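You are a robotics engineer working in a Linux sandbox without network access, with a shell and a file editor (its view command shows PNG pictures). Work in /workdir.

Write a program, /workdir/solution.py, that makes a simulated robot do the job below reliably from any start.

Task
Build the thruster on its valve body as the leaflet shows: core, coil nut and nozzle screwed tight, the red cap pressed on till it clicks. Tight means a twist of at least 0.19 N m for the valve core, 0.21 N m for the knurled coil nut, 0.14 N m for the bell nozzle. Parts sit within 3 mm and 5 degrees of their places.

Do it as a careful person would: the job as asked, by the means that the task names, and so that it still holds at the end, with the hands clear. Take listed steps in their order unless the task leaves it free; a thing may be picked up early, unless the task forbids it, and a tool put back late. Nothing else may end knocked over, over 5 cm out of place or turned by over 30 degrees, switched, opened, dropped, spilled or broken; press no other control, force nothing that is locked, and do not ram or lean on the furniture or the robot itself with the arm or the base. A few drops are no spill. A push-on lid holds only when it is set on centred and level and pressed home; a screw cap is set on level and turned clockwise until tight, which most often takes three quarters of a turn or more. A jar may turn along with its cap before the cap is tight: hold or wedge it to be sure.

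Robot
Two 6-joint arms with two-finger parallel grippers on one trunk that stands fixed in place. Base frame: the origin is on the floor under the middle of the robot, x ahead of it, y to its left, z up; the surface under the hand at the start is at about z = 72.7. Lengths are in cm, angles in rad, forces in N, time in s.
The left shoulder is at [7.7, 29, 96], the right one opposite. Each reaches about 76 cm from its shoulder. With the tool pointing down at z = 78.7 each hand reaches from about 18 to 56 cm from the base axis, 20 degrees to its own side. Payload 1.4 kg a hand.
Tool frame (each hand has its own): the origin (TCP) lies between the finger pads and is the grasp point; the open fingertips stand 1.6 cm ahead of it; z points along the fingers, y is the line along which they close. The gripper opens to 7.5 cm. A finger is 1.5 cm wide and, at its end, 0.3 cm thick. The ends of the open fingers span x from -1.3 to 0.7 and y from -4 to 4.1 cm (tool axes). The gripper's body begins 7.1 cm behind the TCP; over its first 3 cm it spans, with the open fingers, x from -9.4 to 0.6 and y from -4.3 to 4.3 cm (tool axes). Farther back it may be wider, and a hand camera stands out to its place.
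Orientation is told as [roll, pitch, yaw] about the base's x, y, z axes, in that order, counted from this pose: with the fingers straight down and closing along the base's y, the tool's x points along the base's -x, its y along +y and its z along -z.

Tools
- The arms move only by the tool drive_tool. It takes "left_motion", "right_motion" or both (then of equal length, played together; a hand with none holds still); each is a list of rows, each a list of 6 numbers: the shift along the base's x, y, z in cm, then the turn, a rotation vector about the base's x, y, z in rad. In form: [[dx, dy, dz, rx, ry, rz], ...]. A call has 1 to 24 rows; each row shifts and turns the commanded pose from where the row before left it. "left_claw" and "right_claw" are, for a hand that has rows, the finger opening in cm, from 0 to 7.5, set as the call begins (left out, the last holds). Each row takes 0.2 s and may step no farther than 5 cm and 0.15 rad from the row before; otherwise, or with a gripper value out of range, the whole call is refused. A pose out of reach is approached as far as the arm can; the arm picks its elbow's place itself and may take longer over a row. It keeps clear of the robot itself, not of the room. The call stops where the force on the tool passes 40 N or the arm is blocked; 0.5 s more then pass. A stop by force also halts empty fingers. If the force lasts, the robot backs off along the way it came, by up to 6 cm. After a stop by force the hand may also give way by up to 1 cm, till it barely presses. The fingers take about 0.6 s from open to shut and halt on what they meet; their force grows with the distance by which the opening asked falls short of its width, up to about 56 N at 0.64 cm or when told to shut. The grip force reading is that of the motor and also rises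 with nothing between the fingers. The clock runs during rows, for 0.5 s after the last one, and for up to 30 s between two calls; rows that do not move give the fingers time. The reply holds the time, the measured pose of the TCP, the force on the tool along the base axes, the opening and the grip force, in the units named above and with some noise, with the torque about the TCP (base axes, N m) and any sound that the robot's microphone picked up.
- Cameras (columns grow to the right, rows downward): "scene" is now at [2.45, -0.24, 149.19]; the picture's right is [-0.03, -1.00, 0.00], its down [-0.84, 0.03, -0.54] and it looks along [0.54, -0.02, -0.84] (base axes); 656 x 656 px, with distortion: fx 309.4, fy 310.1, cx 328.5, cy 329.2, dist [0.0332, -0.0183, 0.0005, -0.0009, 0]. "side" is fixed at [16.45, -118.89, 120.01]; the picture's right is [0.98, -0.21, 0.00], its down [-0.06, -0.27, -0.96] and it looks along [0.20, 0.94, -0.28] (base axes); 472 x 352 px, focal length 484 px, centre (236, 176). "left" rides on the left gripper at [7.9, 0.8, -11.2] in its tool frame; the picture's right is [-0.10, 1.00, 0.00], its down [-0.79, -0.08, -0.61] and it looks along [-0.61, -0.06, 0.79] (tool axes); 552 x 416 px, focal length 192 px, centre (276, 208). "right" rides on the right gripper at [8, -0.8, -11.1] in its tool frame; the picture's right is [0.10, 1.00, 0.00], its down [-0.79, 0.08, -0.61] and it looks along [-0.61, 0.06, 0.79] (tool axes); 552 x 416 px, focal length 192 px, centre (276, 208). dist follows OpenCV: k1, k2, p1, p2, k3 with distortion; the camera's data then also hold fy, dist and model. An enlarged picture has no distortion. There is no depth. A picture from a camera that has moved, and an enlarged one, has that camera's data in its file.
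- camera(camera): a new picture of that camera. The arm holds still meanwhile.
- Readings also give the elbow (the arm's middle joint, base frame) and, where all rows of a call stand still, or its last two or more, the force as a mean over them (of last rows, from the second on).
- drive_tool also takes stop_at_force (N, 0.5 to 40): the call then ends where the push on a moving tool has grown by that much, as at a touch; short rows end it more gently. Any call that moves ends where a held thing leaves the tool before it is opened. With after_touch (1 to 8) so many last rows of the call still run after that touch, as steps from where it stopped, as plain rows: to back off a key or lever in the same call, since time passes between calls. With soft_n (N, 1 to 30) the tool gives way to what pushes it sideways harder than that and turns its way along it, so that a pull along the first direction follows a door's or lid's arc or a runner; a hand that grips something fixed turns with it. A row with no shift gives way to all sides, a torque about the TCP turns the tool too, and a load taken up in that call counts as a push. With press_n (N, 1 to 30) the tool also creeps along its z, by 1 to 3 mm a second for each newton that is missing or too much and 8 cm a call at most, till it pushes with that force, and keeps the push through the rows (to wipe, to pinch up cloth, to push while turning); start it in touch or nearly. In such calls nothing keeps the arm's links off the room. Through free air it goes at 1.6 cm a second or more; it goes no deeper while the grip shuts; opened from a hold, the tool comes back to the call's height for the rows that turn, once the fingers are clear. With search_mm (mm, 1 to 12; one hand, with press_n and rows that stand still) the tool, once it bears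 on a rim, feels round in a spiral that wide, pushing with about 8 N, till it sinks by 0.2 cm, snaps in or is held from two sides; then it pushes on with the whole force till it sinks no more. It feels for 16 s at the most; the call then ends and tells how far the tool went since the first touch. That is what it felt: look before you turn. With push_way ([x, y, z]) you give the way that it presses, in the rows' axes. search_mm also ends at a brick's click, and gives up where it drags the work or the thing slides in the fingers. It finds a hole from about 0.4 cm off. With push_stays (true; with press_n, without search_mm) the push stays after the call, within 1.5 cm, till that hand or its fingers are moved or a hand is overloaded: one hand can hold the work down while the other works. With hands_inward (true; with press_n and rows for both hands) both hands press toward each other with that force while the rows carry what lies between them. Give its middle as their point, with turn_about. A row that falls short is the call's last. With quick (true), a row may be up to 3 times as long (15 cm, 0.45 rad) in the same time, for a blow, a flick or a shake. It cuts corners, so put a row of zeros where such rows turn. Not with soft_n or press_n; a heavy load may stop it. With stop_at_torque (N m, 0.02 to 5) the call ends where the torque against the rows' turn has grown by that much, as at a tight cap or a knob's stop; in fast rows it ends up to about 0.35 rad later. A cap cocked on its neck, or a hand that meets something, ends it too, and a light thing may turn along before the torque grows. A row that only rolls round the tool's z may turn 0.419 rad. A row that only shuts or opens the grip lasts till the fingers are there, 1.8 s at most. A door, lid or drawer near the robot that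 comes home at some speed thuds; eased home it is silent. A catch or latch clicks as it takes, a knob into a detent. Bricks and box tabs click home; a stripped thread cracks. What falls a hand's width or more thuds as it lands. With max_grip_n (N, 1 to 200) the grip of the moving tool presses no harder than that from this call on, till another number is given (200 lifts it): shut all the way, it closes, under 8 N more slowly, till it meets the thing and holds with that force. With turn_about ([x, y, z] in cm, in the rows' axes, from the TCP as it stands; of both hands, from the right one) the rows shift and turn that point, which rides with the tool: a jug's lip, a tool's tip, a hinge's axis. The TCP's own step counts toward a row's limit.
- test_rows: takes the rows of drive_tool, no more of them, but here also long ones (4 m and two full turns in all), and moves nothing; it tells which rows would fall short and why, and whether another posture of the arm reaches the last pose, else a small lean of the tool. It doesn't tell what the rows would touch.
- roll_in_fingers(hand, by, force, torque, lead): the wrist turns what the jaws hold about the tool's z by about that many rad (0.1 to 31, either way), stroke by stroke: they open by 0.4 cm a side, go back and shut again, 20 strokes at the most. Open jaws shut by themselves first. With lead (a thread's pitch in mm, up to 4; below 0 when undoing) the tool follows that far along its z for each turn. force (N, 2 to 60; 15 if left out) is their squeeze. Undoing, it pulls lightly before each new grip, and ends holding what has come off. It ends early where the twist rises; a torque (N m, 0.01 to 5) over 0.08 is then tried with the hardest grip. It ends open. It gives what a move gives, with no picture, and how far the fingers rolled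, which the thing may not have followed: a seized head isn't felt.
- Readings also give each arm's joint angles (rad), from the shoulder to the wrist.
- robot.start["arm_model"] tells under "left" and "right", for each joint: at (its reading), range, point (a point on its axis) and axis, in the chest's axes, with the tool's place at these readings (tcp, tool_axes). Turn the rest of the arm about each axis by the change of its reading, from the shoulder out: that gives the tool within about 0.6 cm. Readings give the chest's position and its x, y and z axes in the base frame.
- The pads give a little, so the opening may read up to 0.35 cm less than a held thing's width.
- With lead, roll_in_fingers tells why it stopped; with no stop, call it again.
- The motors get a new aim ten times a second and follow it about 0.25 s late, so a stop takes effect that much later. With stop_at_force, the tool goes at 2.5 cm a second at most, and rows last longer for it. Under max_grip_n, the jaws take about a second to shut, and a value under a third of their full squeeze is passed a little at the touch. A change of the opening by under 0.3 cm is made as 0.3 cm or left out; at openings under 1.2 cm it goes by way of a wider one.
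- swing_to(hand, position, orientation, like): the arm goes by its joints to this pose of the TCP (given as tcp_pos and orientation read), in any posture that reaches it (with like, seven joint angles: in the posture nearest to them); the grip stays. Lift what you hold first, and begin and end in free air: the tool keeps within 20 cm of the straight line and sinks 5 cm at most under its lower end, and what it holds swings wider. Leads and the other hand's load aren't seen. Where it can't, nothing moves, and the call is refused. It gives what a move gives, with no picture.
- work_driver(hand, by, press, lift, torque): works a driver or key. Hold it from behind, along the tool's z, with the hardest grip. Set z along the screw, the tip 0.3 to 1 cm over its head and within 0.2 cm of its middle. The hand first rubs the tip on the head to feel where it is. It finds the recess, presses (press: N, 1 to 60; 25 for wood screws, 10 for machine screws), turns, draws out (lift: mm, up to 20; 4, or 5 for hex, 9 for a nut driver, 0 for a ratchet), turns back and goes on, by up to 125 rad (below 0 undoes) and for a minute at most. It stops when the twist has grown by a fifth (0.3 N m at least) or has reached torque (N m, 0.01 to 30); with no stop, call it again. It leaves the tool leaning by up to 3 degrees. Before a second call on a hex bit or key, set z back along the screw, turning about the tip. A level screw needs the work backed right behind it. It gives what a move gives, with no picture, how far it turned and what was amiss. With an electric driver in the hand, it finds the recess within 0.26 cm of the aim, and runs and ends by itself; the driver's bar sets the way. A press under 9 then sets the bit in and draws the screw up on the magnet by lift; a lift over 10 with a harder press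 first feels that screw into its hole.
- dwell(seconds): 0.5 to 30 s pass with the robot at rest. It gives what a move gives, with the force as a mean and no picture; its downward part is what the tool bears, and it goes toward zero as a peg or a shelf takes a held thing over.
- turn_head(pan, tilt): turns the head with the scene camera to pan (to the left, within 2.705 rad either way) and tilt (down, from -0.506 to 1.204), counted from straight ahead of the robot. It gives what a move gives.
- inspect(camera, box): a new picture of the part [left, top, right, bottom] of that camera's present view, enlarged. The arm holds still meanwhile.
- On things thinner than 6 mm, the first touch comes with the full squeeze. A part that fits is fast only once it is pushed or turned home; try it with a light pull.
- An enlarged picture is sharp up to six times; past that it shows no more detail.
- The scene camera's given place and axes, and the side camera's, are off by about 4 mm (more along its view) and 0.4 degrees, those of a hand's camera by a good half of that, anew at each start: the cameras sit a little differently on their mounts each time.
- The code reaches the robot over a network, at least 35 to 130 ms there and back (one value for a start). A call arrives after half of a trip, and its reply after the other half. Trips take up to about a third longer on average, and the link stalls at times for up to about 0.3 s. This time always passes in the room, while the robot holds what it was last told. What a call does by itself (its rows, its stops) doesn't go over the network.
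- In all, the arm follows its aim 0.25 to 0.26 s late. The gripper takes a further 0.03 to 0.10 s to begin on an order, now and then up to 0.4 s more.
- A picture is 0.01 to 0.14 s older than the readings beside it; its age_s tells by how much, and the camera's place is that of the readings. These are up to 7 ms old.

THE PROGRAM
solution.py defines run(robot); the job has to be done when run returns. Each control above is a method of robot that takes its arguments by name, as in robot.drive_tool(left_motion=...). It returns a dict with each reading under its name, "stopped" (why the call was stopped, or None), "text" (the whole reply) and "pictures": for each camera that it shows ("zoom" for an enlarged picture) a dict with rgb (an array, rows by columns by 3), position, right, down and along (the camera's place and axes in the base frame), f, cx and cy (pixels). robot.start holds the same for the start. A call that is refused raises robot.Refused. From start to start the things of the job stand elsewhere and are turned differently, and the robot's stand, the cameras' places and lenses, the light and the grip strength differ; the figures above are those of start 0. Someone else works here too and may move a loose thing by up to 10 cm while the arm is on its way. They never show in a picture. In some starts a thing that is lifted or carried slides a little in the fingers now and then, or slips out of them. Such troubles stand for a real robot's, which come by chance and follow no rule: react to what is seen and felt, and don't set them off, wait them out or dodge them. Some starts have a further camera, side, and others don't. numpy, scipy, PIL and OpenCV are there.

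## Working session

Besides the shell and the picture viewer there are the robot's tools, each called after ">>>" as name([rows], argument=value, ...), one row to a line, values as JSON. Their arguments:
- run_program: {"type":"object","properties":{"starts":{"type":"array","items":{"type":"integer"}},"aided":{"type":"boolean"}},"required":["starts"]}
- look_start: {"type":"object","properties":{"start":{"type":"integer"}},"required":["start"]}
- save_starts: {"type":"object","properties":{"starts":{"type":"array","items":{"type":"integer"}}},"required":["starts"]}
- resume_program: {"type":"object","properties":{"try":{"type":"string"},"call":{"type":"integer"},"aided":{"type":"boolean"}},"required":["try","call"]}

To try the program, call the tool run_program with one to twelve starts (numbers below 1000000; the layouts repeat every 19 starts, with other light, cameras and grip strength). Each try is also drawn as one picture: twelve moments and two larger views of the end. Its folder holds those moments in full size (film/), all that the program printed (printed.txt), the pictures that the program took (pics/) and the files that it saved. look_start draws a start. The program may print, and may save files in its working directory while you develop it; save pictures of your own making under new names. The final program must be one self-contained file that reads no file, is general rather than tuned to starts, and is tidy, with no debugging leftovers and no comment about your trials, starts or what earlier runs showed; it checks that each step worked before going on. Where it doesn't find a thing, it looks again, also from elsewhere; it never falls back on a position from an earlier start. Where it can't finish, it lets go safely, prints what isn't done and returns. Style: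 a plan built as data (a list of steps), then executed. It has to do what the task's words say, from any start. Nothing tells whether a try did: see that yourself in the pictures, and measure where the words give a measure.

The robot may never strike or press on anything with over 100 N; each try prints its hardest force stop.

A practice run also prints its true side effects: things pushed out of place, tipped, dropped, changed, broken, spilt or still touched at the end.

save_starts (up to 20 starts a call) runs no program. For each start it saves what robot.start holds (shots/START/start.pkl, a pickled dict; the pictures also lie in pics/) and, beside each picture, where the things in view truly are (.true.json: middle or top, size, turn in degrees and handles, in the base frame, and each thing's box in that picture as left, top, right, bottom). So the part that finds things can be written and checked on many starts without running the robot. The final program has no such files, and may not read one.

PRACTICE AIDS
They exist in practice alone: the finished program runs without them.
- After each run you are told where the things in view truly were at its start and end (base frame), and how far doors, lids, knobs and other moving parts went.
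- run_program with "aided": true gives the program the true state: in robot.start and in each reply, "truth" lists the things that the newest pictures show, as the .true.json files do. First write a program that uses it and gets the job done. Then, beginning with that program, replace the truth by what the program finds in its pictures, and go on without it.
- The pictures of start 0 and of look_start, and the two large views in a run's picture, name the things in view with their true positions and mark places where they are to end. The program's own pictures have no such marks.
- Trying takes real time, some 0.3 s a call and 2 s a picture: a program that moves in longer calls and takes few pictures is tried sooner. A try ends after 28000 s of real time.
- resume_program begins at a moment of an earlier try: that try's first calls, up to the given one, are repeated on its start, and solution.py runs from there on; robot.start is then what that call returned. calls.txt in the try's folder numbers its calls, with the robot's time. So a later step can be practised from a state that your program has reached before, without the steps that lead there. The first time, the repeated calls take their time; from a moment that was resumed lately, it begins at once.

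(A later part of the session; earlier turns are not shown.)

```bash
cd /workdir; cat src/p4_bench.py
```

```text
# ------------------------------------------------------------------ the parts

TABLE = 72.7


@dataclass(frozen=True, eq=False)
class Part:
    """A part of the thruster.

    rests are the tilts at which it can lie on the table, the likeliest first, and seat is the height of its foot
    over the table once it is mounted. The spot at the height hold on its axis is held at the point pad of the tool,
    whose z makes an angle within leans with that axis. The fingers may be too high or too low by slack.
    """
    name: str
    shape: Shape
    colour: str
    rests: tuple
    seat: float
    hold: float
    squeeze: float
    weight: float = 0.1
    thread: float = 0.0
    leans: tuple = (20, 60)
    pad: tuple = tuple(GRASP_POINT)
    slack: float = 0.2

    @property
    def profile(self):
        return self.shape.solids[0][2]

    @property
    def height(self):
        return self.profile[-1, 1]

    @property
    def radius(self):
        return self.profile[:, 0].max()

    @property
    def width(self):
        return 2 * self.radius

    @property
    def opening(self):
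        return self.width + 1.8

    @property
    def perch(self):
        """The height of its foot where it comes to rest before it is screwed down."""
        return self.seat + self.thread

    def middle(self, where):
        return apply(where, self.height / 2 * Z)

    def held_spot(self, where):
        return apply(where, self.hold * Z)

    def flipped(self, where):
        return turned(where, np.pi * where[:3, 1], self.middle(where))

    def hand(self, where, axes):
        """Tool poses with these axes that hold it where it is."""
        poses = np.tile(np.eye(4), axes.shape[:-2] + (1, 1))
        poses[..., :3, :3], poses[..., :3, 3] = axes, self.held_spot(where) - axes @ self.pad
        return poses

    def resting(self, place, tilt, azimuth=0.0):
        """Its pose on the table with its middle over a place."""
        axes = rot(azimuth * Z) @ rot(tilt * DEG * Y)
        lowest = (self.profile[:, 1] * axes[2, 2] - self.profile[:, 0] * abs(axes[2, 0])).min()
        return pose(axes, np.r_[place[:2] - self.height / 2 * axes[:2, 2], TABLE - lowest])

    def balls(self, where):
        """Balls (x, y, z, radius) that about fill it."""
        heights = np.linspace(min(self.radius, self.height / 2), self.height - min(0.8, self.height / 2),
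                              int(self.height / 2) + 1)
        radii = [self.profile[np.abs(self.profile[:, 1] - z) < 1.7, 0].max() + 0.2 for z in heights]
        return np.c_[apply(where, heights[:, None] * Z), radii]


FILTER = Part("filter", FILTER_SHAPE, "brown", (0, 90), seat=3.4, hold=2.05, squeeze=20, leans=(20, 55))
CORE = Part("valve core", CORE_SHAPE, "steel", (106, 90, 0), seat=3.4, hold=2.2, squeeze=HARDEST, weight=1.6,
            thread=0.5, leans=(35, 65), pad=(-0.3, 0, 0.9), slack=0.4)
COIL = Part("coil", COIL_SHAPE, "blue", (0, 90), seat=6.72, hold=1.4, squeeze=30, weight=0.5)
SHIELD = Part("shield", SHIELD_SHAPE, "yellow", (0, 180, 90), seat=7.97, hold=1.0, squeeze=20)
NUT = Part("coil nut", NUT_SHAPE, "black", (0, 180, 90), seat=9.88, hold=0.85, squeeze=40, thread=1.0)
NOZZLE = Part("nozzle", NOZZLE_SHAPE, "steel", (80, 0, 180), seat=11.45, hold=5.0, squeeze=HARDEST, weight=0.4,
              thread=0.3, leans=(30, 60), pad=(-0.25, 0, 0.4), slack=0.4)
CAP = Part("cap", CAP_SHAPE, "red", (0, 180, 90), seat=15.9, hold=1.0, squeeze=35)
PARTS = (CAP, COIL, SHIELD, FILTER, NUT, CORE, NOZZLE)


# ------------------------------------------------------------------ the bench

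WORK_AREAS, MAT_MIDDLE = (((18, 2), (72, 64)), ((18, -50), (72, 12))), ((26, -30), (50, 30))
HEAD_TURNS = ((0.0, 0.85), (0.35, 0.95), (-0.35, 0.95))


def on_table(x, y, yaw=0.0):
    return pose(rot(yaw * Z), (x, y, TABLE))


def corners(low, high, z=TABLE):
    return np.array([(x, y, z) for x in (low[0], high[0]) for y in (low[1], high[1])])


def tilt_of(where):
    return np.arccos(np.clip(where[2, 2], -1, 1))


class MatView:
    """A picture of the mat, with its pixels sorted by colour. The mat fills most of the bare area."""

    def __init__(self, picture, bare):
        self.picture = picture
        self.scale = 0.8 * picture.focal / (picture.pose[2, 3] - TABLE)
        mat = np.median(picture.soft[picture.region(bare)], axis=0)
        red, green, blue = np.moveaxis((picture.soft + 8) / (mat + 8) * (0.8, 1.0, 1.2), 2, 0)
        light = (red + green + blue) / 3
        even = cv2.morphologyEx(((np.abs(np.log(blue / red / 1.5)) < 0.2) & (light > 0.5)).astype(np.uint8),
                                cv2.MORPH_OPEN, np.ones((15, 15)))
        _, labels, stats, _ = cv2.connectedComponentsWithStats(even)
        self.mat = labels == 1 + stats[1:, cv2.CC_STAT_AREA].argmax()
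        self.free = cv2.fillConvexPoly(np.zeros_like(even), cv2.convexHull(cv2.findNonZero(np.uint8(self.mat))), 1)
        self.free = cv2.dilate(self.free, np.ones((int(4 * self.scale),) * 2)).astype(bool)
        self.rule_out(corners((10, -120), (100, -49)))
        self.tints = {"red": (red > 1.45 * green) & (red > 1.4 * blue),
                      "blue": (blue > 1.45 * green) & (blue > 1.7 * red),
                      "yellow": (green > 1.15 * blue) & (red < 1.6 * green) & (red > 0.85 * green),
                      "brown": (red > 1.1 * green) & (red < 1.8 * green) & (red > 1.3 * blue)}
        plain = ~np.any(list(self.tints.values()), axis=0)
        around = cv2.medianBlur(np.uint8(np.clip(100 * light, 1, 255)), int(4.5 * self.scale) * 2 + 1) / 100
        rough = cv2.morphologyEx(light.astype(np.float32), cv2.MORPH_GRADIENT, np.ones((5, 5))) > 0.25 * around
        self.tints.update(black=plain & (light < 0.62 * around), steel=plain & (rough | (light < 0.6 * around)))

    def left_edge(self):
        return np.percentile(self.picture.at_height(np.argwhere(self.mat)[::20, ::-1], TABLE)[:, 1], 99.5)

    def rule_out(self, points):
        self.free &= ~self.picture.region(points)

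    def spots(self, part):
        """Yields (share, place) wherever the part's colour gathers."""
        tinted = (self.tints[part.colour] & self.free).astype(np.float32)
        share = cv2.GaussianBlur(tinted, (0, 0), 0.6 * part.radius * self.scale)
        for row, column in np.argwhere((share >= cv2.dilate(share, np.ones((25, 25)))) & (share > 0.12)):
            yield share[row, column], self.picture.at_height((column, row), TABLE + 1.5)

    def check(self, part, poses, reach):
        """A match that rests on the table, whose quality tells how well both the edges and the colour agree."""
        picture = self.picture
        match = picture.locate(part.shape, poses, Leeway(Z, reach, 0.2, 2 * DEG, 10 * DEG))
        hull = apply(match.pose, part.shape.hull())
        pixels, region = picture.pixels(apply(inverse(picture.pose), hull)), picture.region(hull)
        if (pixels < 0).any() or (pixels > picture.size).any() or self.free[region].mean() < 0.6:
            return Match(match.pose, 0.0)
        tilt = min(part.rests, key=lambda rest: abs(rest * DEG - tilt_of(match.pose)))
        pixel = picture.pixels(apply(inverse(picture.pose), part.middle(match.pose)))
        place = picture.at_height(pixel, part.middle(part.resting(Z, tilt))[2])
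        return Match(part.resting(place, tilt, heading(match.pose[:3, 2])),
                     match.quality * min(self.tints[part.colour][region].mean() / 0.25, 1.0))


class Bench:
    """What is known of the bench: the valve body with what is on it, the leaflet and the loose parts."""

    def __init__(self, robot):
        self.eye = Camera(robot, "scene")
        self.body = self.leaflet = self.left_edge = None
        self.mounted, self.loose = {}, {}
        self.scores = {}  # dev

    @property
    def stack(self):
        shape = BODY
        for part, height in self.mounted.items():
            shape = shape.carrying(part.shape, height)
        return shape

    @property
    def top(self):
        return max([BOSS_TOP] + [height + part.height for part, height in self.mounted.items()])

    def find_fixtures(self):
        """Finds the valve body and the leaflet, if need be with the head turned another way."""
        turns = list(HEAD_TURNS)
        while not self.see_fixtures():
            if not turns:
                raise Trouble("the valve body or the leaflet is not to be seen")
            self.eye.turn(*turns.pop(0))

    def see_fixtures(self):
        """Looks for both, first roughly and then closely, and tells whether they are there."""
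        wide = self.eye.picture(np.vstack([corners((30, -35), (80, 55)), (90, 10, 100)]), 0)
        found = []
        for shape, xs, ys, yaws, step in ((BODY, (36, 72), (-24, 25), (-6, 7), 6),
                                          (LEAFLET, (50, 82), (-12, 43), (-24, 25), 6)):
            guesses = [on_table(x, y, yaw * DEG) for x in range(*xs, step) for y in range(*ys, step)
                       for yaw in range(*yaws, 4)]
            found.append(wide.locate(shape, guesses, Leeway(Z, step / 2, 0.2, 0.5 * DEG, 3 * DEG), tries=6))
        close = self.eye.picture(found[0].pose[:3, 3] + 2 * Z, 9)
        body = close.locate(BODY, [found[0].pose @ pose(rot(yaw * DEG * Z)) for yaw in range(-3, 4)],
                            Leeway(Z, 1.0, 0.1, 0.2 * DEG, 3 * DEG))
        self.body, self.leaflet = (on_table(*m.pose[:2, 3], heading(m.pose[:3, 0])) for m in (body, found[1]))
        note('fixtures', body.quality, found[1].quality, self.body[:2, 3])
        return body.quality > 0.45 and found[1].quality > 0.3

    def survey(self):
        """Finds the loose parts. Where one was before is tried first, then all spots of its colour."""
        views = [MatView(self.eye.picture(corners(*area), 0), corners(*MAT_MIDDLE)) for area in WORK_AREAS]
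        self.left_edge = views[0].left_edge()
        before, self.loose = self.loose, {}
        self.search(views, before)

    def search(self, views, before):
        """Looks for the parts that are not accounted for."""
        block = np.vstack([corners((-2.6, -2.6), (4.5, 2.6), z) for z in (1.0, self.top)])
        taken = [apply(self.leaflet, LEAFLET_CORNERS * (1, 1.01, 1)), apply(self.body, block)]
        taken += [apply(where, part.shape.hull()) for part, where in self.loose.items()]
        for view, points in itertools.product(views, taken):
            view.rule_out(points)
        for part in PARTS:
            if part in self.mounted or part in self.loose:
                continue
            best = Match(None, 0.0)
            for view, poses, reach in self.guesses(part, views, before.get(part)):
                best = max(best, view.check(part, poses, reach), key=lambda m: m.quality)
                if best.quality > (0.55 if part.colour == "steel" or reach < 1 else 0.7):
                    break
            self.scores[part] = best  # dev
            if best.quality > 0.4:
                on_plate = BODY.contains(apply(inverse(self.body), part.middle(best.pose)[None]) * (1, 1, 0) + 0.5 * Z)
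                self.loose[part] = shifted(best.pose, PLATE_TOP * on_plate * Z)
                for view in views:
                    view.rule_out(apply(best.pose, part.shape.hull()))

    @staticmethod
    def guesses(part, views, before):
        """Yields (view, poses, reach), the likelier ones first."""
        if before is not None:
            yield from ((view, [before], 0.6) for view in views)
        spots = sorted(((share, view, spot) for view in views for share, spot in view.spots(part)),
                       key=lambda entry: -entry[0])
        for tilt in part.rests:
            for _, view, spot in spots[:14]:
                yield view, [part.resting(spot, tilt, azimuth * DEG)
                             for azimuth in (range(0, 360, 12) if tilt % 180 else [0])], 1.0 + part.height / 3
```

```bash
cd /workdir; cat src/p3_arm.py src/p5_planner.py
```

```text
# ------------------------------------------------------------------ arms

GEAR_PLAY = np.array([1.3, 1.0, 0.7, 0.7, 2.3, 1.4]) * 1e-3
FRICTION_LAG = np.array([10.0, 29.0, 18.0, 28.0, 25.0, 19.0]) * 1e-3
LAG_NOISE = np.array([1.8, 2.5, 3.0, 3.0, 2.5, 2.2]) * 1e-3
STIFFNESS = np.array([80.0, 80.0, 80.0, 10.0, 10.0, 10.0]) * 100
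ERROR_SIZES = np.r_[np.array([1.2, 1.0, 1.2, 3.0, 3.0, 3.0]) * DEG, [0.7] * 3, [0.3 * DEG] * 3]
LAG_PER_BURDEN, SAG_PER_BURDEN = 1.5e-3, 0.7e-3
ROW_LIMIT = np.array([4.8, 0.145])
GRASP_POINT = np.array([0.2, 0.0, 1.3])
OPEN, HARDEST = 7.5, 200


def finger_thickness(z):
    return np.clip(0.78 - 0.3 * z, 0.3, 2.3)


def burden(joints):
    """How much more of the arm's own weight than at a middling reach bears on each joint, in N m."""
    _, shoulder, elbow = joints[:3]
    return np.eye(6)[1] * (8.9 * np.sin(shoulder) + 5.4 * np.sin(shoulder + elbow - FOREARM_KINK) - 9.5)


def stride(a, b):
    step = twist(a, b)
    return np.array([np.linalg.norm(step[:3]), np.linalg.norm(step[3:])])


class Arm:
    """One arm. It makes up for the friction and the play of its joints, and for the errors of its
    readings, which it learns from pictures of the valve body."""

    def __init__(self, robot, side):
        self.robot, self.side, self.sign = robot, side, 1 if side == "left" else -1
        self.base = np.array([6.0, 30.0 * self.sign, 96.0])
        self.errors, self.sightings = np.zeros(12), []
        self.command = self.read_pose(robot.start)
        self.eye = Camera(robot, side)
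        self.lens, self.lens_quality = inverse(self.command) @ self.eye.whole.pose, 0.45
        self.links = backward(shifted(self.command, -self.base))
        self.goal, self.way, self.lag = self.links, np.zeros(6), FRICTION_LAG.copy()
        self.doubt = np.array([np.diag([0.012, 0.2 * lag]) ** 2 for lag in FRICTION_LAG])
        self.claw, self.gap, self.load, self.torque = OPEN, OPEN, 0.0, 0.0
        self.stopped = self.heard = None

    def read_pose(self, reply):
        axes = Rotation.from_euler("xyz", reply[self.side + "_orientation"]).as_matrix() @ FINGERS_DOWN
        return pose(axes, reply[self.side + "_tcp_pos"])

    @property
    def joints(self):
        return self.links + self.errors[:6]

    @property
    def tool(self):
        return self.tool_at(self.joints)

    @property
    def camera(self):
        return self.camera_at(self.links, self.errors)

    @property
    def aim(self):
        return backward(shifted(self.command, -self.base)) + self.errors[:6]

    def tool_at(self, joints):
        return shifted(forward(joints), self.base + self.errors[6:9])

    def joints_for(self, poses):
        poses = np.array(poses)
        poses[..., :3, 3] -= self.base + self.errors[6:9]
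        return backward(poses)

    def room(self, joints):
        """How far the joints are from their nearest limit."""
        read = joints - self.errors[:6]
        return np.minimum(read - JOINT_LOW, JOINT_HIGH - read).min(-1)

    def camera_at(self, links, errors):
        tool = shifted(forward(links + errors[:6]), self.base + errors[6:9])
        return tool @ turned(self.lens, errors[9:], GRASP_POINT)

    def see_fingers(self):
        """Finds out where the camera truly sits on the hand, from where it sees the open fingers."""
        tool, outline = self.tool, finger_outline(self.gap)
        picture = self.look(apply(tool, outline.lines), 1.0)
        sight = unit(apply(tool, GRASP_POINT) - picture.pose[:3, 3])
        match = picture.locate(outline, [shifted(tool, depth * sight) for depth in np.linspace(-1.2, 1.2, 9)],
                               Leeway(sight, 0.6, 0.5, 0.1 * DEG, 0.3 * DEG), tries=5)
        note('fingers', self.side, match.quality, tool[:3, :3].T @ twist(tool, match.pose)[:3], show=(picture, outline, match.pose))
        if match.quality > self.lens_quality:
            self.lens = turned(inverse(match.pose) @ picture.pose, -self.errors[9:], GRASP_POINT)
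            self.lens_quality = match.quality

    def learn(self, place, seen):
        """Takes in that a thing at a known place was seen at this pose in the camera's frame."""
        def misfit(scaled):
            rows = [scaled]
            for links, known, there in self.sightings:
                off = twist(there, inverse(self.camera_at(links, scaled * ERROR_SIZES)) @ known)
                rows.append(off / (0.08, 0.08, 0.12, 0.3 * DEG, 0.3 * DEG, 0.3 * DEG))
            return np.concatenate(rows)

        self.sightings.append((self.links, place, seen))
        self.errors = least_squares(misfit, self.errors / ERROR_SIZES, loss="soft_l1", f_scale=3.0).x * ERROR_SIZES

    def look(self, points, rim):
        """An enlarged picture of these points and of rim cm round them."""
        return self.eye.picture(points, rim, self.camera)

    # -------------------------------------------------------------- motion

    def drive(self, aims, **options):
        """Sends the aims for the joints, one or more rows for each, and reads where the arm has got to."""
        rows, last = [], self.command
        for aim in np.clip(np.array(aims) - self.errors[:6], JOINT_LOW + 0.005, JOINT_HIGH - 0.005):
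            target = shifted(forward(aim), self.base)
            count = int((stride(last, target) / ROW_LIMIT).max()) + 1
            rows += [twist(last, target) / count] * count
            last = target
        for first in range(0, len(rows), 24):
            chunk = rows[first:first + 24]
            reply = self.robot.drive_tool(**{self.side + "_motion": [row.tolist() for row in chunk],
                                             self.side + "_claw": self.claw}, **options)
            for row in chunk:
                self.command = pose(rot(row[3:]) @ self.command[:3, :3], self.command[:3, 3] + row[:3])
            self.take(reply)
            if self.stopped:
                self.command = self.read_pose(reply)
                self.doubt[:, 0, 0] += 0.02 ** 2
                break

    def take(self, reply):
        read = backward(shifted(self.read_pose(reply), -self.base))
        self.links = np.clip(self.links, read - GEAR_PLAY, read + GEAR_PLAY)
        self.gap, self.torque = reply[self.side + "_finger_gap"], reply[self.side + "_torque"][2]
        self.stopped, self.heard = reply["stopped"], str(reply.get("heard"))
        self.reply = reply  # dev

    def bend(self, joints, push=None):
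        """How far the soft joints give under the arm's weight, the hand's load and a push."""
        wrench = np.r_[self.load * Z, 0, 0, 0] + (0 if push is None else push)
        return (jacobian(joints).T @ wrench / STIFFNESS if wrench.any() else 0) - SAG_PER_BURDEN * burden(joints)

    def lag_at(self, joints):
        return self.lag + LAG_PER_BURDEN * burden(joints)

    def follow(self, path, push=None, **options):
        """Goes through a path of joint angles. The aim leads each joint by its friction lag. In touch
        with something, it also leads by what it takes to push with a force and a torque (N, N cm)."""
        free, start = push is None, self.joints
        here = start if free else self.goal
        way = np.clip((self.aim - start - self.bend(start)) / self.lag_at(start), -0.6, 0.6) if free else self.way
        aims, run = [], np.zeros(6)
        for joints in path:
            moves = np.abs(joints - here) > 0.0015
            way = np.where(moves, np.sign(joints - here), way)
            run = np.where(run * way > 0, run, 0) + moves * (joints - here)
            here = np.where(moves, joints, here)
            aims.append(joints + way * self.lag_at(joints) + self.bend(joints, push))
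        self.drive(aims, **options)
        self.goal, self.way = (self.joints, 0 * way) if self.stopped else (path[-1], way)
        self.doubt += np.diag([0.008, 0.003]) ** 2 * np.minimum(np.abs(self.joints - start).max() + 0.02, 1.0)
        if free and not self.stopped:
            self.note_lag(run)

    def note_lag(self, run):
        """After a free move: corrects the lag and the belief about the command, for each joint that ran."""
        aim, unbent = self.aim, self.joints + self.bend(self.joints)
        for index in np.flatnonzero(np.abs(run) > 0.003):
            way = np.sign(run[index])
            slope, noise = np.array([1.0, way]), LAG_NOISE[index] * (1.0 if abs(run[index]) > 0.012 else 1.3)
            surprise = aim[index] - unbent[index] - way * self.lag_at(self.joints)[index]
            self.doubt[index, 0, 0] += 2 * max(abs(surprise) - 2 * noise, 0.0) ** 2
            gain = self.doubt[index] @ slope / (slope @ self.doubt[index] @ slope + noise ** 2)
            self.doubt[index] -= np.outer(gain, slope @ self.doubt[index])
            aim[index] -= gain[0] * surprise
            self.lag[index] += gain[1] * surprise
        self.lag = np.clip(self.lag, 0.5 * FRICTION_LAG, 1.7 * FRICTION_LAG)
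        slack = self.lag_at(self.joints) + 4 * LAG_NOISE
        aim = np.clip(aim, unbent - slack, unbent + slack)
        self.command = shifted(forward(aim - self.errors[:6]), self.base)

    @staticmethod
    def paced(path, speed):
        """Times a finely divided path: up to speed cm a row, with a soft start and a slow end."""
        poses = [forward(joints) for joints in path]
        steps = [max((stride(a, b) * (1, 30)).max(), 25 * np.abs(change).max())
                 for a, b, change in zip(poses, poses[1:], np.diff(path, axis=0))]
        along = np.r_[0, np.cumsum(steps)]
        marks = [0.0]
        while marks[-1] < along[-1]:
            left = along[-1] - marks[-1]
            marks.append(marks[-1] + min(speed, 1.2 + marks[-1], 0.25 + 0.45 * left))
        marks = np.array(marks[1:] or [0.0]) * along[-1] / max(marks[-1], 1e-9)
        return np.array([np.interp(marks, along, column) for column in np.transpose(path)]).T

    def line(self, start, end):
        count = int((stride(start, end) / (0.7, 0.03)).max()) + 1
        return self.joints_for([between(start, end, index / count) for index in range(count + 1)])

    def go_straight(self, target, speed=2.0, **options):
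        self.follow(self.paced(self.line(self.tool, target), speed), **options)

    def nudge(self, target, point, within):
        """Takes a point of the tool a small step to its place. A joint that starts to move jumps a little,
        most so when it turns back, so only those joints are used whose step is worth that."""
        weight = 1 / np.r_[within, 1.0 * DEG, 1.0 * DEG, 8 * DEG]
        at = pose(place=point)
        here = self.tool @ at
        off = weight * twist(here, target @ at)
        slopes = weight[:, None] * np.array([twist(here, self.tool_at(self.joints + step) @ at)
                                             for step in 1e-4 * np.eye(6)]).T / 1e-4
        best, least = None, 0.9 * off @ off - 0.5
        for used in itertools.product((False, True), repeat=6):
            part = slopes * used
            step = np.linalg.solve(part.T @ part + 400 * np.eye(6), part.T @ off)
            scatter = LAG_NOISE * np.where(step * self.way > 0, 1.0, 1.5)
            cost = np.sum((part @ step - off) ** 2) + np.sum((part * scatter) ** 2)
            if cost < least:
                best, least = step, cost
        if best is not None:
            self.follow([self.joints + best] * 2)
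        return best is not None

    def settle(self, target, point, within=(0.05, 0.05, 0.15), tries=4):
        for _ in range(tries):
            if not self.nudge(target, point, within):
                return

    def grip(self, opening, force=HARDEST):
        aim = self.aim - self.bend(self.joints)
        self.claw, self.load = opening, 0.0
        self.drive([aim], max_grip_n=force)

    def hides(self, points):
        """Which of the points lie within the hand."""
        x, y, z = np.moveaxis(apply(inverse(self.tool), points), -1, 0)
        depth = np.abs(y) - self.gap / 2
        finger = (z < 1.7) & (x > z - 2.4) & (depth > 0.02) & (depth < finger_thickness(z) + 0.1)
        return (x < 0.7) & (finger | ((z < -5.6) & (x > -9.5) & (np.abs(y) < 4.5)))

# ------------------------------------------------------------------ reach and clearance

FINGER_POINTS = np.array([(0.6, -5), (0.6, -3), (0.6, -1.5), (0.6, 0), (0.6, 1.6), (-0.7, 1.6), (-1.5, 0.8), (-2.3, 0),
                          (-3.2, -1), (-4, -2), (-5.1, -3), (-6.2, -4), (-9.7, -5.2), (-1, -1), (-2.5, -3.2)])
HAND_BALLS = np.array([(x, y, -8.6, 2.7) for x in (-7.4, -4.4, -1.4) for y in (-2.6, 2.6)]
                      + [(-4.4, 0, -12.5, 4.0), (-4.4, 0, -17, 4.6), (4, 0, -11.3, 1.9), (8.2, 0, -11.6, 2.9)])
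LEANS, AZIMUTHS, ROLLS = np.arange(-40, 71, 5), np.arange(0, 360, 10), np.arange(-20, 21, 10)
ATTITUDES = np.array([[attitude(azimuth * DEG, lean * DEG) for azimuth in AZIMUTHS] for lean in LEANS])
HOVER, LAYING_COST = 5.0, 6.0
RESTING_PLACES = [np.array([x, y]) for x in (32, 39, 46) for y in (-27, -18, -9, 0, 9, 18, 27)]


def hand_balls(opening):
    """Balls (x, y, z, radius) that stand for the hand, with some room to spare away from the fingertips."""
    x, z = FINGER_POINTS.T
    spare = 0.07 * np.hypot(x - GRASP_POINT[0], z - GRASP_POINT[2])
    return np.vstack([np.c_[x, side * (opening / 2 + face * finger_thickness(z)), z, spare]
                      for side in (-1, 1) for face in (0, 1)] + [HAND_BALLS])


class Space:
    """The room that the things on the bench leave to an arm."""

    def __init__(self, bench, arm, without=None):
        self.arm, self.bench = arm, bench
        body = bench.body[:3, 3]
        self.boxes = np.array([(body - (4.5, 6, 0), body + (4.5, 6, 1.3)),
                               ((-20, -60, 60), (16.5, 60, 92)),
                               ((36, bench.left_edge + 7, 0), (150, 200, 105)),
                               ((25, -200, 0), (150, -55, TABLE + 10))])
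        self.stack = np.array([(body - (2.3, 2.3, 0), body + (4.4, 2.3, 3.3)),
                               (body - (2.2, 2.2, 0), body + (2.2, 2.2, bench.top))])
        self.balls = np.vstack([part.balls(where) for part, where in bench.loose.items() if part is not without]
                               + [(6, -30 * arm.sign, 96, 12), (20, -48 * arm.sign, 108, 16)])

    def distance(self, points, at_stack=False):
        """How far each point is from the nearest thing on or beside the table."""
        x, y, z = np.moveaxis(apply(inverse(self.bench.leaflet), points), -1, 0)
        gaps = np.maximum(np.maximum(0.5 * z - 0.866 * x - 0.3, np.abs(y) - 21.3), z - 27)
        for low, high in self.boxes if at_stack else np.vstack([self.boxes, self.stack]):
            gaps = np.minimum(gaps, np.linalg.norm(points - np.clip(points, low, high), axis=-1))
        for ball in self.balls:
            gaps = np.minimum(gaps, np.linalg.norm(points - ball[:3], axis=-1) - ball[3])
        return gaps

    def clearance(self, poses, balls, at_stack=False):
        """For each tool pose, the least distance from the tool's balls to anything. The table may be nearer."""
        points = balls[:, :3] @ np.swapaxes(poses[..., :3, :3], -1, -2) + poses[..., None, :3, 3]
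        return (np.minimum(self.distance(points, at_stack), points[..., 2] - TABLE + 0.6) - balls[:, 3]).min(-1)

    def cost(self, poses, opening, lifts=(0, HOVER), at_stack=False):
        """How awkward each tool pose is, also when lifted: near a joint's limit, near a thing,
        or with the fingers not closing level. It is infinite where the pose cannot be taken."""
        poses = np.array([pose(place=lift * Z) @ poses for lift in lifts])
        room = self.arm.room(self.arm.joints_for(poses)).min(0)
        clear = np.zeros_like(room)
        clear[room > 0.09] = self.clearance(poses[:, room > 0.09], hand_balls(opening), at_stack).min(0)
        flaws = 0.25 / np.maximum(room, 0.09), 0.9 / np.maximum(clear, 0.15), 12 * poses[0, ..., 2, 1]
        return np.where(clear > 0.15, np.square(flaws).sum(0), np.inf)

    def route(self, target, balls):
        """A path of joint angles to a tool pose: the most direct one that keeps well clear of everything."""
        arm, best, least = self.arm, None, np.inf
        start = arm.tool
        for rise, climb, back in itertools.product((0, 3, 7, 12, 18), (0, 3, 7, 12, 18), (0, 7)):
            detour = 0.02 * (1.3 * rise + climb + back)
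            if detour > least:
                continue
            vias = shifted(start, (-back, 0, rise)), shifted(target, (-back, 0, climb))
            leave, arrive = arm.line(start, vias[0]), arm.line(vias[1], target)
            path = np.vstack([leave, np.linspace(leave[-1], arrive[0], 40), arrive])
            clear = self.clearance(np.array([arm.tool_at(joints) for joints in path]), balls)
            travelled = np.r_[0, np.cumsum(np.abs(np.diff(path, axis=0)).max(1))]
            wanted = np.minimum(3.0, np.minimum(clear[0] + 6 * travelled, clear[-1] + 6 * (travelled[-1] - travelled)))
            room = arm.room(path)
            cost = detour + (wanted - clear).max() + 30 * max(min(room[0], room[-1], 0.08) - room.min(), 0.0)
            if cost < least:
                best, least = path, cost
        return best


# ------------------------------------------------------------------ choosing grasps

@dataclass
class Grasp:
    """A way to take a part off the table. If it can't be mounted so, it is first laid down elsewhere:
    lay is then the pose that it gets there."""
    cost: float
    arm: Arm = None
    axes: np.ndarray = None
    lay: np.ndarray = None


def mounting_costs(space, part):
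    """The cost of each lean and azimuth of the hand that brings a part onto the stack."""
    poses = part.hand(raised(space.bench.body, part.perch), ATTITUDES)
    costs = space.cost(poses, part.opening, (0, space.bench.top - part.perch + 2.5), at_stack=True)
    if part.thread:
        costs = np.max([np.roll(costs, steps, 1) for steps in range(4)], axis=0)
    fit = (LEANS >= part.leans[0]) & (LEANS <= part.leans[1])
    return costs + np.where(fit, ((LEANS - 40) / 20) ** 2, np.inf)[:, None]


def holds(spaces, part, where, rolls=(0,)):
    """The ways to hold a part that rests on the table: (cost, tool axes) for each (arm, lean against its axis).
    If it lies on its side, the hand leans along it, and for more reach may be rolled round it."""
    tilt, found = int(round(tilt_of(where) / DEG / 5)) * 5, {}
    if tilt % 180:
        level = rot(heading(where[:3, 2]) * Z) @ ATTITUDES[:, ::len(AZIMUTHS) // 2]
        axes, tilts = np.hstack([rot(roll * DEG * where[:3, 2]) @ level for roll in rolls]), (tilt, -tilt) * len(rolls)
    else:
        axes, tilts = ATTITUDES, [tilt] * len(AZIMUTHS)
    for space in spaces:
        costs = space.cost(part.hand(where, axes), part.opening)
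        for row, column in sorted(np.argwhere(np.isfinite(costs)), key=lambda at: -costs[tuple(at)]):
            found[space.arm, (LEANS[row] + tilts[column]) % 360] = costs[row, column], axes[row, column]
    return found


def resting_poses(space, part):
    """Yields the poses in which a part can be laid down, clear of everything."""
    for place, tilt in itertools.product(RESTING_PLACES, part.rests[:1] if part.rests[0] else (0, 90)):
        for azimuth in range(0, 360, 30) if tilt else [0]:
            lay = part.resting(place, tilt, azimuth * DEG)
            if space.distance(part.balls(lay)[:, :3]).min() > part.radius + 2.5:
                yield lay


def choose_grasp(bench, arms, part):
    """Works back from the holds that can mount a part to those that can lay it down for a better one."""
    spaces = [Space(bench, arm, part) for arm in arms]
    onward = {(space.arm, lean): (cost, None) for space in spaces
              for lean, cost in zip(LEANS % 360, mounting_costs(space, part).min(1))}

    def best(options):
        return min((Grasp(cost + onward[key][0], key[0], axes, onward[key][1])
                    for key, (cost, axes) in options.items() if key in onward),
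                   key=lambda grasp: grasp.cost, default=Grasp(np.inf))

    here = holds(spaces, part, bench.loose[part], ROLLS)
    if best(here).cost > 2 * LAYING_COST:
        for lay, options in 3 * [(lay, holds(spaces, part, lay)) for lay in resting_poses(spaces[0], part)]:
            after = best(options).cost + LAYING_COST
            for key, (cost, _) in options.items():
                if cost + after < onward.get(key, (np.inf,))[0]:
                    onward[key] = cost + after, lay
    if np.isinf(best(here).cost):
        raise Trouble("neither hand can get at the " + part.name)
    return best(here)
```

```bash
cd /workdir; sed -n 1,330p src/p6_work.py
```

```text
# ------------------------------------------------------------------ the work

BODY_BEARINGS = ((0.0, 0.15), (-0.6, 0.55), (0.6, 0.6), (0.0, 0.8), (-0.3, 0.4), (0.3, 0.4), (0.0, 0.5))
SEARCH_BEARINGS = ((0.0, 0.2), (0.0, 0.4), (0.0, 0.0), (0.0, 0.6))
SEARCH_SPOTS = ((32, 12), (55, 12), (54, 39), (32, 39))
NO_PUSH = np.zeros(6)
AIMS_OFF = (0.0, 0.0, 0.25, -0.25)
WRIGGLES = (0.2, 0.35, 0.5)
PRESSES = (6, 9, 12, 14, 16, 18, 20, 22, 24)
RUN_UP, SHORT_TURN = 3 * DEG, 21 * DEG
ARM_DRAG = 0.14


def pushing_down(force):
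    return np.r_[-force * Z, 0, 0, 0]


def clockwise(start, tool):
    """How far the tool has turned clockwise from a start pose."""
    return (heading(start[:3, 1]) - heading(tool[:3, 1]) + 1) % (2 * np.pi) - 1


@dataclass
class Stroke:
    """A way to turn a part on the stack: the hand's lean, its first azimuth and how far it sweeps from there."""
    cost: float
    arm: Arm
    lean: float
    first: float
    sweep: float

    @property
    def midway(self):
        return attitude(self.first - self.sweep / 2, self.lean)


class Worker:
    """Moves the parts with the two arms, one at a time.

    held is the part's pose in the tool's frame while it is carried, and source the pose that it was taken from.
    unproved is where it is believed to lie as long as no hand has seen it there from close by.
    stack is the valve body's pose as the working hand last saw it, and height is where the part is on it.
    """

    def __init__(self, robot):
        self.bench = Bench(robot)
        self.arms = [Arm(robot, side) for side in ("left", "right")]
        self.part = self.held = self.source = self.unproved = self.stack = self.height = None

    # -------------------------------------------------------------- getting about

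    def travel(self, target, speed=4.0):
        arm = self.arm
        balls = hand_balls(max(arm.gap, arm.claw))
        if self.held is not None:
            balls = np.vstack([balls, self.part.balls(self.held)])
        arm.follow(arm.paced(Space(self.bench, arm).route(target, balls), speed))
        if arm.stopped:
            raise Trouble("the arm was stopped on its way: " + str(arm.stopped))
        if stride(arm.tool, target)[0] > 1.0:
            note('off after travel', twist(arm.tool, target))
            arm.go_straight(target)

    @staticmethod
    def parking(arm):
        return pose(attitude(0.9 * arm.sign, 0.2), (22, 50 * arm.sign, 100))

    def park(self):
        if np.linalg.norm(self.arm.tool[:3, 3] - self.parking(self.arm)[:3, 3]) > 4:
            self.travel(self.parking(self.arm), 4.6)

    def get_ready(self):
        """Clears the head's view, finds everything on the bench and lets each hand get its bearings."""
        for arm in self.arms:
            arm.follow(arm.paced(np.linspace(arm.joints, arm.joints_for(self.parking(arm)), 20), 4.6))
            arm.see_fingers()
        self.bench.find_fixtures()
        self.bench.survey()
        for self.arm in self.arms:
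            self.calibrate()
            self.park()
        self.arms = [arm for arm in self.arms if len(arm.sightings) > 1]
        if not self.arms:
            raise Trouble("the hands' cameras do not make out the valve body")

    def views(self, spot, bearings, distances, sight):
        """Yields, for each bearing (azimuth, lean), a pose from which the camera sees a spot along a line of sight."""
        arm = self.arm
        sights = arm.lens[:3, 3] + np.outer(distances, unit(np.array(sight)))
        for aside, lean in bearings:
            axes = attitude(heading(spot - arm.base) + aside * arm.sign, lean)
            views = np.array([pose(axes, np.maximum(spot - axes @ to_spot, (-99, -99, TABLE + self.bench.top + 5)))
                              for to_spot in sights])
            costs = Space(self.bench, arm).cost(views, OPEN, (0,)) + 0.3 * np.arange(len(views))
            if np.isfinite(costs.min()):
                yield views[costs.argmin()]

    def calibrate(self):
        """Looks at the valve body from several sides to learn where the hand truly is."""
        arm, bench = self.arm, self.bench
        middle = apply(bench.body, 2 * Z)
        for view in self.views(middle, BODY_BEARINGS, range(21, 37, 3), arm.lens[:3, 2] + (0.12, 0, 0.1)):
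            if len(arm.sightings) == 4:
                return
            self.travel(view)
            arm.see_fingers()
            guesses = [turned(bench.body, arm.camera[:3, :3] @ np.array(turn) * 4 * DEG, middle)
                       for turn in itertools.product((-1, 0, 1), (-1, 0, 1), (-2, -1, 0, 1, 2))]
            picture = arm.look(middle, 8.5 if arm.sightings else 11)
            leeway = Leeway(arm.camera[:3, 2], 3.5, 1.5, 4 * DEG, 4 * DEG)
            match = picture.locate(BODY, guesses, leeway, arm.hides, tries=6)
            match = max((picture.refine(BODY, Match(where, 0.0), leeway, arm.hides) for where in (match.pose, bench.body)),
                        key=lambda m: m.quality)
            note('calib', arm.side, match.quality, twist(bench.body, match.pose) / (1, 1, 1, DEG, DEG, DEG), show=(picture, bench.stack, match.pose))
            if match.quality > 0.5:
                arm.learn(bench.body, inverse(arm.camera) @ match.pose)

    # -------------------------------------------------------------- fetching

    def find(self):
        """Looks for the part with the head, and with the hands if the head does not see it or has misled them."""
        bench, part = self.bench, self.part
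        self.park()
        bench.survey()
        note('survey', [bench.scores[p].quality for p in PARTS if p not in bench.mounted])
        if part in bench.loose and self.unproved is not None and stride(bench.loose[part], self.unproved)[0] < 1.5:
            del bench.loose[part]
        self.unproved = None
        for arm in self.arms:
            if part not in bench.loose:
                self.arm = arm
                self.search_by_hand()
        if part not in bench.loose:
            self.height = part.perch
            raise Trouble("the %s is not to be seen on the table" % part.name)

    def search_by_hand(self):
        """Looks the arm's side of the table over from above."""
        arm, bench = self.arm, self.bench
        arm.claw = OPEN
        for x, y in SEARCH_SPOTS:
            spot = np.array([x, y * arm.sign, TABLE])
            area = corners(spot - 14, spot + 14)
            view = next(self.views(spot, SEARCH_BEARINGS, range(36, 49, 4), (-0.18, 0, 1)), None)
            if view is not None and self.part not in bench.loose:
                self.travel(view)
                bench.search([MatView(arm.look(area, 0), area)], {})
        self.park()

    def fetch(self):
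        """Ends with the part in a hand that can mount it."""
        for _ in range(4):
            self.find()
            self.unproved = self.bench.loose[self.part]
            grasp = choose_grasp(self.bench, self.arms, self.part)
            note('grasp', self.part.name, grasp.arm.side, grasp.cost, 'via' if grasp.lay is not None else '', abs(grasp.axes[2, 1]) > 0.1)
            self.arm = grasp.arm
            self.pick_up(grasp.axes)
            if grasp.lay is None:
                return
            self.lay_down(grasp.lay)
        raise Trouble("there is no good hold on the " + self.part.name)

    def pick_up(self, axes):
        """Looks at the part from close above, and takes it if it lies as it was surveyed."""
        arm, part = self.arm, self.part
        surveyed = self.bench.loose[part]
        arm.claw = part.opening
        self.travel(shifted(part.hand(surveyed, axes), HOVER * Z))
        picture = arm.look(apply(surveyed, part.shape.hull()), 2.5)
        turns = range(-10, 11, 5) if abs(surveyed[2, 2]) < 0.9 else [0]

        def locate(where):
            match = picture.locate(part.shape, [turned(where, turn * DEG * Z, part.middle(where)) for turn in turns],
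                                   Leeway(Z, 1.5, 0.3, 1.5 * DEG, 5 * DEG), arm.hides)
            return picture.refine(part.shape, match, Leeway(Z, 0, 0, 1 * DEG, 1 * DEG), arm.hides)

        match = locate(surveyed)
        note('hover', match.quality, match.pose[:3, 3] - surveyed[:3, 3], locate(part.flipped(surveyed)).quality, show=(picture, part.shape, match.pose))
        if 180 in part.rests and locate(part.flipped(surveyed)).quality > max(match.quality, 0.45):
            self.bench.loose[part], self.unproved = part.flipped(surveyed), None
            raise Trouble("the %s lies the other way round" % part.name)
        if match.quality < 0.38:
            raise Trouble("the %s is no longer where it was" % part.name)
        if len(turns) > 1:
            axes = rot((heading(match.pose[:3, 2]) - heading(surveyed[:3, 2])) * Z) @ axes
        self.source, self.unproved = self.bench.loose.pop(part), None
        self.take(match.pose, axes, 3.5)

    def come_down(self, target):
        """Brings the open fingers down on either side of the part."""
        arm = self.arm
        above, near = (shifted(target, height * Z) for height in (arm.tool[2, 3] - target[2, 3] - 1.0, 1.0))
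        arm.follow(arm.paced(np.vstack([arm.line(arm.tool, above), arm.line(above, near)]), 1.5))
        arm.go_straight(target, 1.0)
        note('down', twist(target, arm.tool)[:3], mute=True)
        if arm.tool[2, 3] > target[2, 3] + 0.8:
            raise Trouble("the fingers do not get round the " + self.part.name)
        arm.settle(target, GRASP_POINT, (0.1, 0.1, 0.1), 3)
        note('at part', twist(arm.tool, target)[:3], mute=True)

    def take(self, where, axes, lift):
        """Comes down on the part, grips it and lifts it."""
        arm, part = self.arm, self.part
        self.come_down(part.hand(where, axes))
        arm.grip(0.0, part.squeeze)
        self.held = inverse(arm.tool) @ where
        self.held[1, 3] -= part.held_spot(self.held)[1]
        self.check_gap()
        arm.load = part.weight
        arm.go_straight(shifted(arm.tool, lift * Z))
        self.check_hold()

    def check_gap(self):
        if self.arm.gap < self.part.width - 0.7:
            self.held, self.arm.load = None, 0.0
            raise Trouble("the %s is not in the hand" % self.part.name)

    def check_hold(self):
        """Measures how the part sits in the fingers: as before, unless the picture clearly shows that it slid."""
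        arm, part = self.arm, self.part
        self.check_gap()
        where, across = arm.tool @ self.held, arm.tool[:3, 1]
        picture = arm.look(apply(where, part.shape.hull()), 0.9)
        same = picture.locate(part.shape, [where], Leeway(across, 0.08, 0.1, 1.0 * DEG, 0.7 * DEG), arm.hides)
        tipped = [turned(where, turn * DEG * across, part.held_spot(where)) for turn in range(-24, 25, 4)]
        slid = picture.locate(part.shape, tipped, Leeway(across, 1.0, 0.1, 1.0 * DEG, 4 * DEG), arm.hides)
        match = slid if slid.quality > same.quality + 0.05 else same
        match = picture.refine(part.shape, match, Leeway(Z, 0, 0, 0.7 * DEG, 0.7 * DEG), arm.hides)
        note('hold', arm.gap, [same.quality, slid.quality, match.quality], part.held_spot(inverse(arm.tool) @ match.pose), np.linalg.norm(turn_onto(self.held[:3, 2], (inverse(arm.tool) @ match.pose)[:3, 2])) / DEG, show=(picture, part.shape, match.pose))
        if match.quality < 0.3:
            raise Trouble("the %s sits badly in the hand" % part.name)
        self.held = inverse(arm.tool) @ match.pose

    def tool_for(self, where, azimuth):
        """The tool's pose that puts the held part at a pose, turned about its own axis by an azimuth."""
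        return where @ pose(rot((azimuth + np.pi / 2 - heading(self.held[1])) * Z)) @ inverse(self.held)

    def lay_down(self, where):
        arm, part = self.arm, self.part
        azimuths = AZIMUTHS if abs(where[2, 2]) > 0.9 else np.r_[ROLLS, ROLLS + 180]
        poses = np.array([self.tool_for(where, azimuth * DEG) for azimuth in azimuths])
        costs = np.minimum(Space(self.bench, arm).cost(poses, part.opening), 1e3)
        target = poses[np.argmin(costs + 0.1 * np.array([stride(arm.tool, there)[1] for there in poses]))]
        self.travel(shifted(target, 3.5 * Z))
        arm.go_straight(shifted(target, Z), 1.5)
        arm.go_straight(shifted(target, -0.3 * Z), 1.0, push=NO_PUSH)
        self.let_go(HOVER)
        self.bench.loose[part] = where

    def let_go(self, lift):
        arm = self.arm
        if arm.gap > 0.8:
            arm.grip(self.part.opening)
        self.held, arm.load = None, 0.0
        arm.go_straight(shifted(arm.tool, lift * Z))

    # -------------------------------------------------------------- setting a part on the stack

    def workable(self, poses, lifts=(0,)):
        return Space(self.bench, self.arm).cost(np.array(poses), self.part.opening, lifts, at_stack=True)

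    def see_stack(self, where):
        """Finds the stack in a new picture, in which the part is at about this pose and hides some of it."""
        arm, bench, back = self.arm, self.bench, inverse(where)
        top = bench.top if self.held is not None else max(bench.top, self.part.seat + self.part.height)
        picture = arm.look(apply(self.stack, [2.5 * Z, (top - 2) * Z]), 4.5)
        sight = unit(apply(self.stack, bench.top / 2 * Z) - arm.camera[:3, 3])
        match = picture.locate(bench.stack, [self.stack], Leeway(sight, 0.7, 0.25, 0.4 * DEG, 0.4 * DEG),
                               lambda points: arm.hides(points) | self.part.shape.contains(apply(back, points)))
        note('stack', match.quality, twist(self.stack, match.pose) / (1, 1, 1, DEG, DEG, DEG), show=(picture, bench.stack, match.pose), mute=self.held is None)
        if match.quality > 0.4:
            self.stack = match.pose
        return picture

    def see_mounted(self):
        """Finds the part on the stack, clear of the fingers, and tells whether it is there.
        It is taken to be about where it was, unless the picture clearly shows it elsewhere."""
        part, bench = self.part, self.bench
        picture, stack = self.see_stack(raised(self.stack, self.height)), bench.stack
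        back = inverse(self.stack)

        def locate(heights):
            return picture.locate(part.shape, [raised(self.stack, height) for height in heights],
                                  Leeway(self.stack[:3, 2], 0.08, 0.15, 1.5 * DEG, 1.0),
                                  lambda points: self.arm.hides(points) | stack.contains(apply(back, points)))

        near = locate(np.unique(np.maximum(min(self.height, part.perch) + np.linspace(-0.3, 0.15, 4), part.seat)))
        anywhere = locate(np.arange(part.seat, bench.top + 0.2, 0.2))
        match = anywhere if anywhere.quality > near.quality + 0.15 else near
        note('mounted', [near.quality, anywhere.quality], (back @ match.pose)[:3, 3] - part.seat * Z, show=(picture, part.shape, match.pose), mute=self.arm.tool[2, 3] < TABLE + part.seat + part.hold + 3)
        if match.quality > 0.4:
            self.height = (back @ match.pose)[2, 3]
        return match.quality > 0.4

    def foot(self):
        """Where the held part's foot is, counted from the valve body."""
        return apply(inverse(self.stack) @ self.arm.tool, self.held[:3, 3])

    def foot_to(self, point):
        """The tool's pose that shifts the held part's foot to a point, counted from the valve body."""
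        tool = self.arm.tool_at(self.arm.goal)
        return shifted(tool, apply(self.stack, point) - apply(tool, self.held[:3, 3]))

    def look_down_stack(self):
        self.check_hold()
        self.see_stack(self.arm.tool @ self.held)

    def aim_foot(self, point, azimuth, tries):
        """Takes the held part's foot a short way to a point, counted from the valve body, and sets it upright."""
        target = self.tool_for(self.stack @ pose(place=point), azimuth)
        self.arm.settle(target, self.held[:3, 3], (0.05, 0.05, 0.15), tries)

    def set_on(self):
        """Brings the held part over the stack and lets it down as far as it goes by itself."""
        arm, part, bench = self.arm, self.part, self.bench
        entry, self.stack = bench.top + 0.4, bench.body
        costs = self.workable([self.tool_for(raised(bench.body, part.perch), azimuth * DEG) for azimuth in AZIMUTHS],
                              (0, entry + 2 - part.perch))
        if part.thread:
            costs = np.mean([np.roll(np.minimum(costs, 40), steps) for steps in range(9)], axis=0) + costs
        if np.isinf(costs.min()):
            raise Trouble("the %s cannot be mounted as it is held" % part.name)
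        azimuth = AZIMUTHS[costs.argmin()] * DEG
        note('offer', azimuth / DEG, costs.min())
        self.travel(self.tool_for(shifted(bench.body, (entry + 2) * Z), azimuth))
        self.height = entry
```

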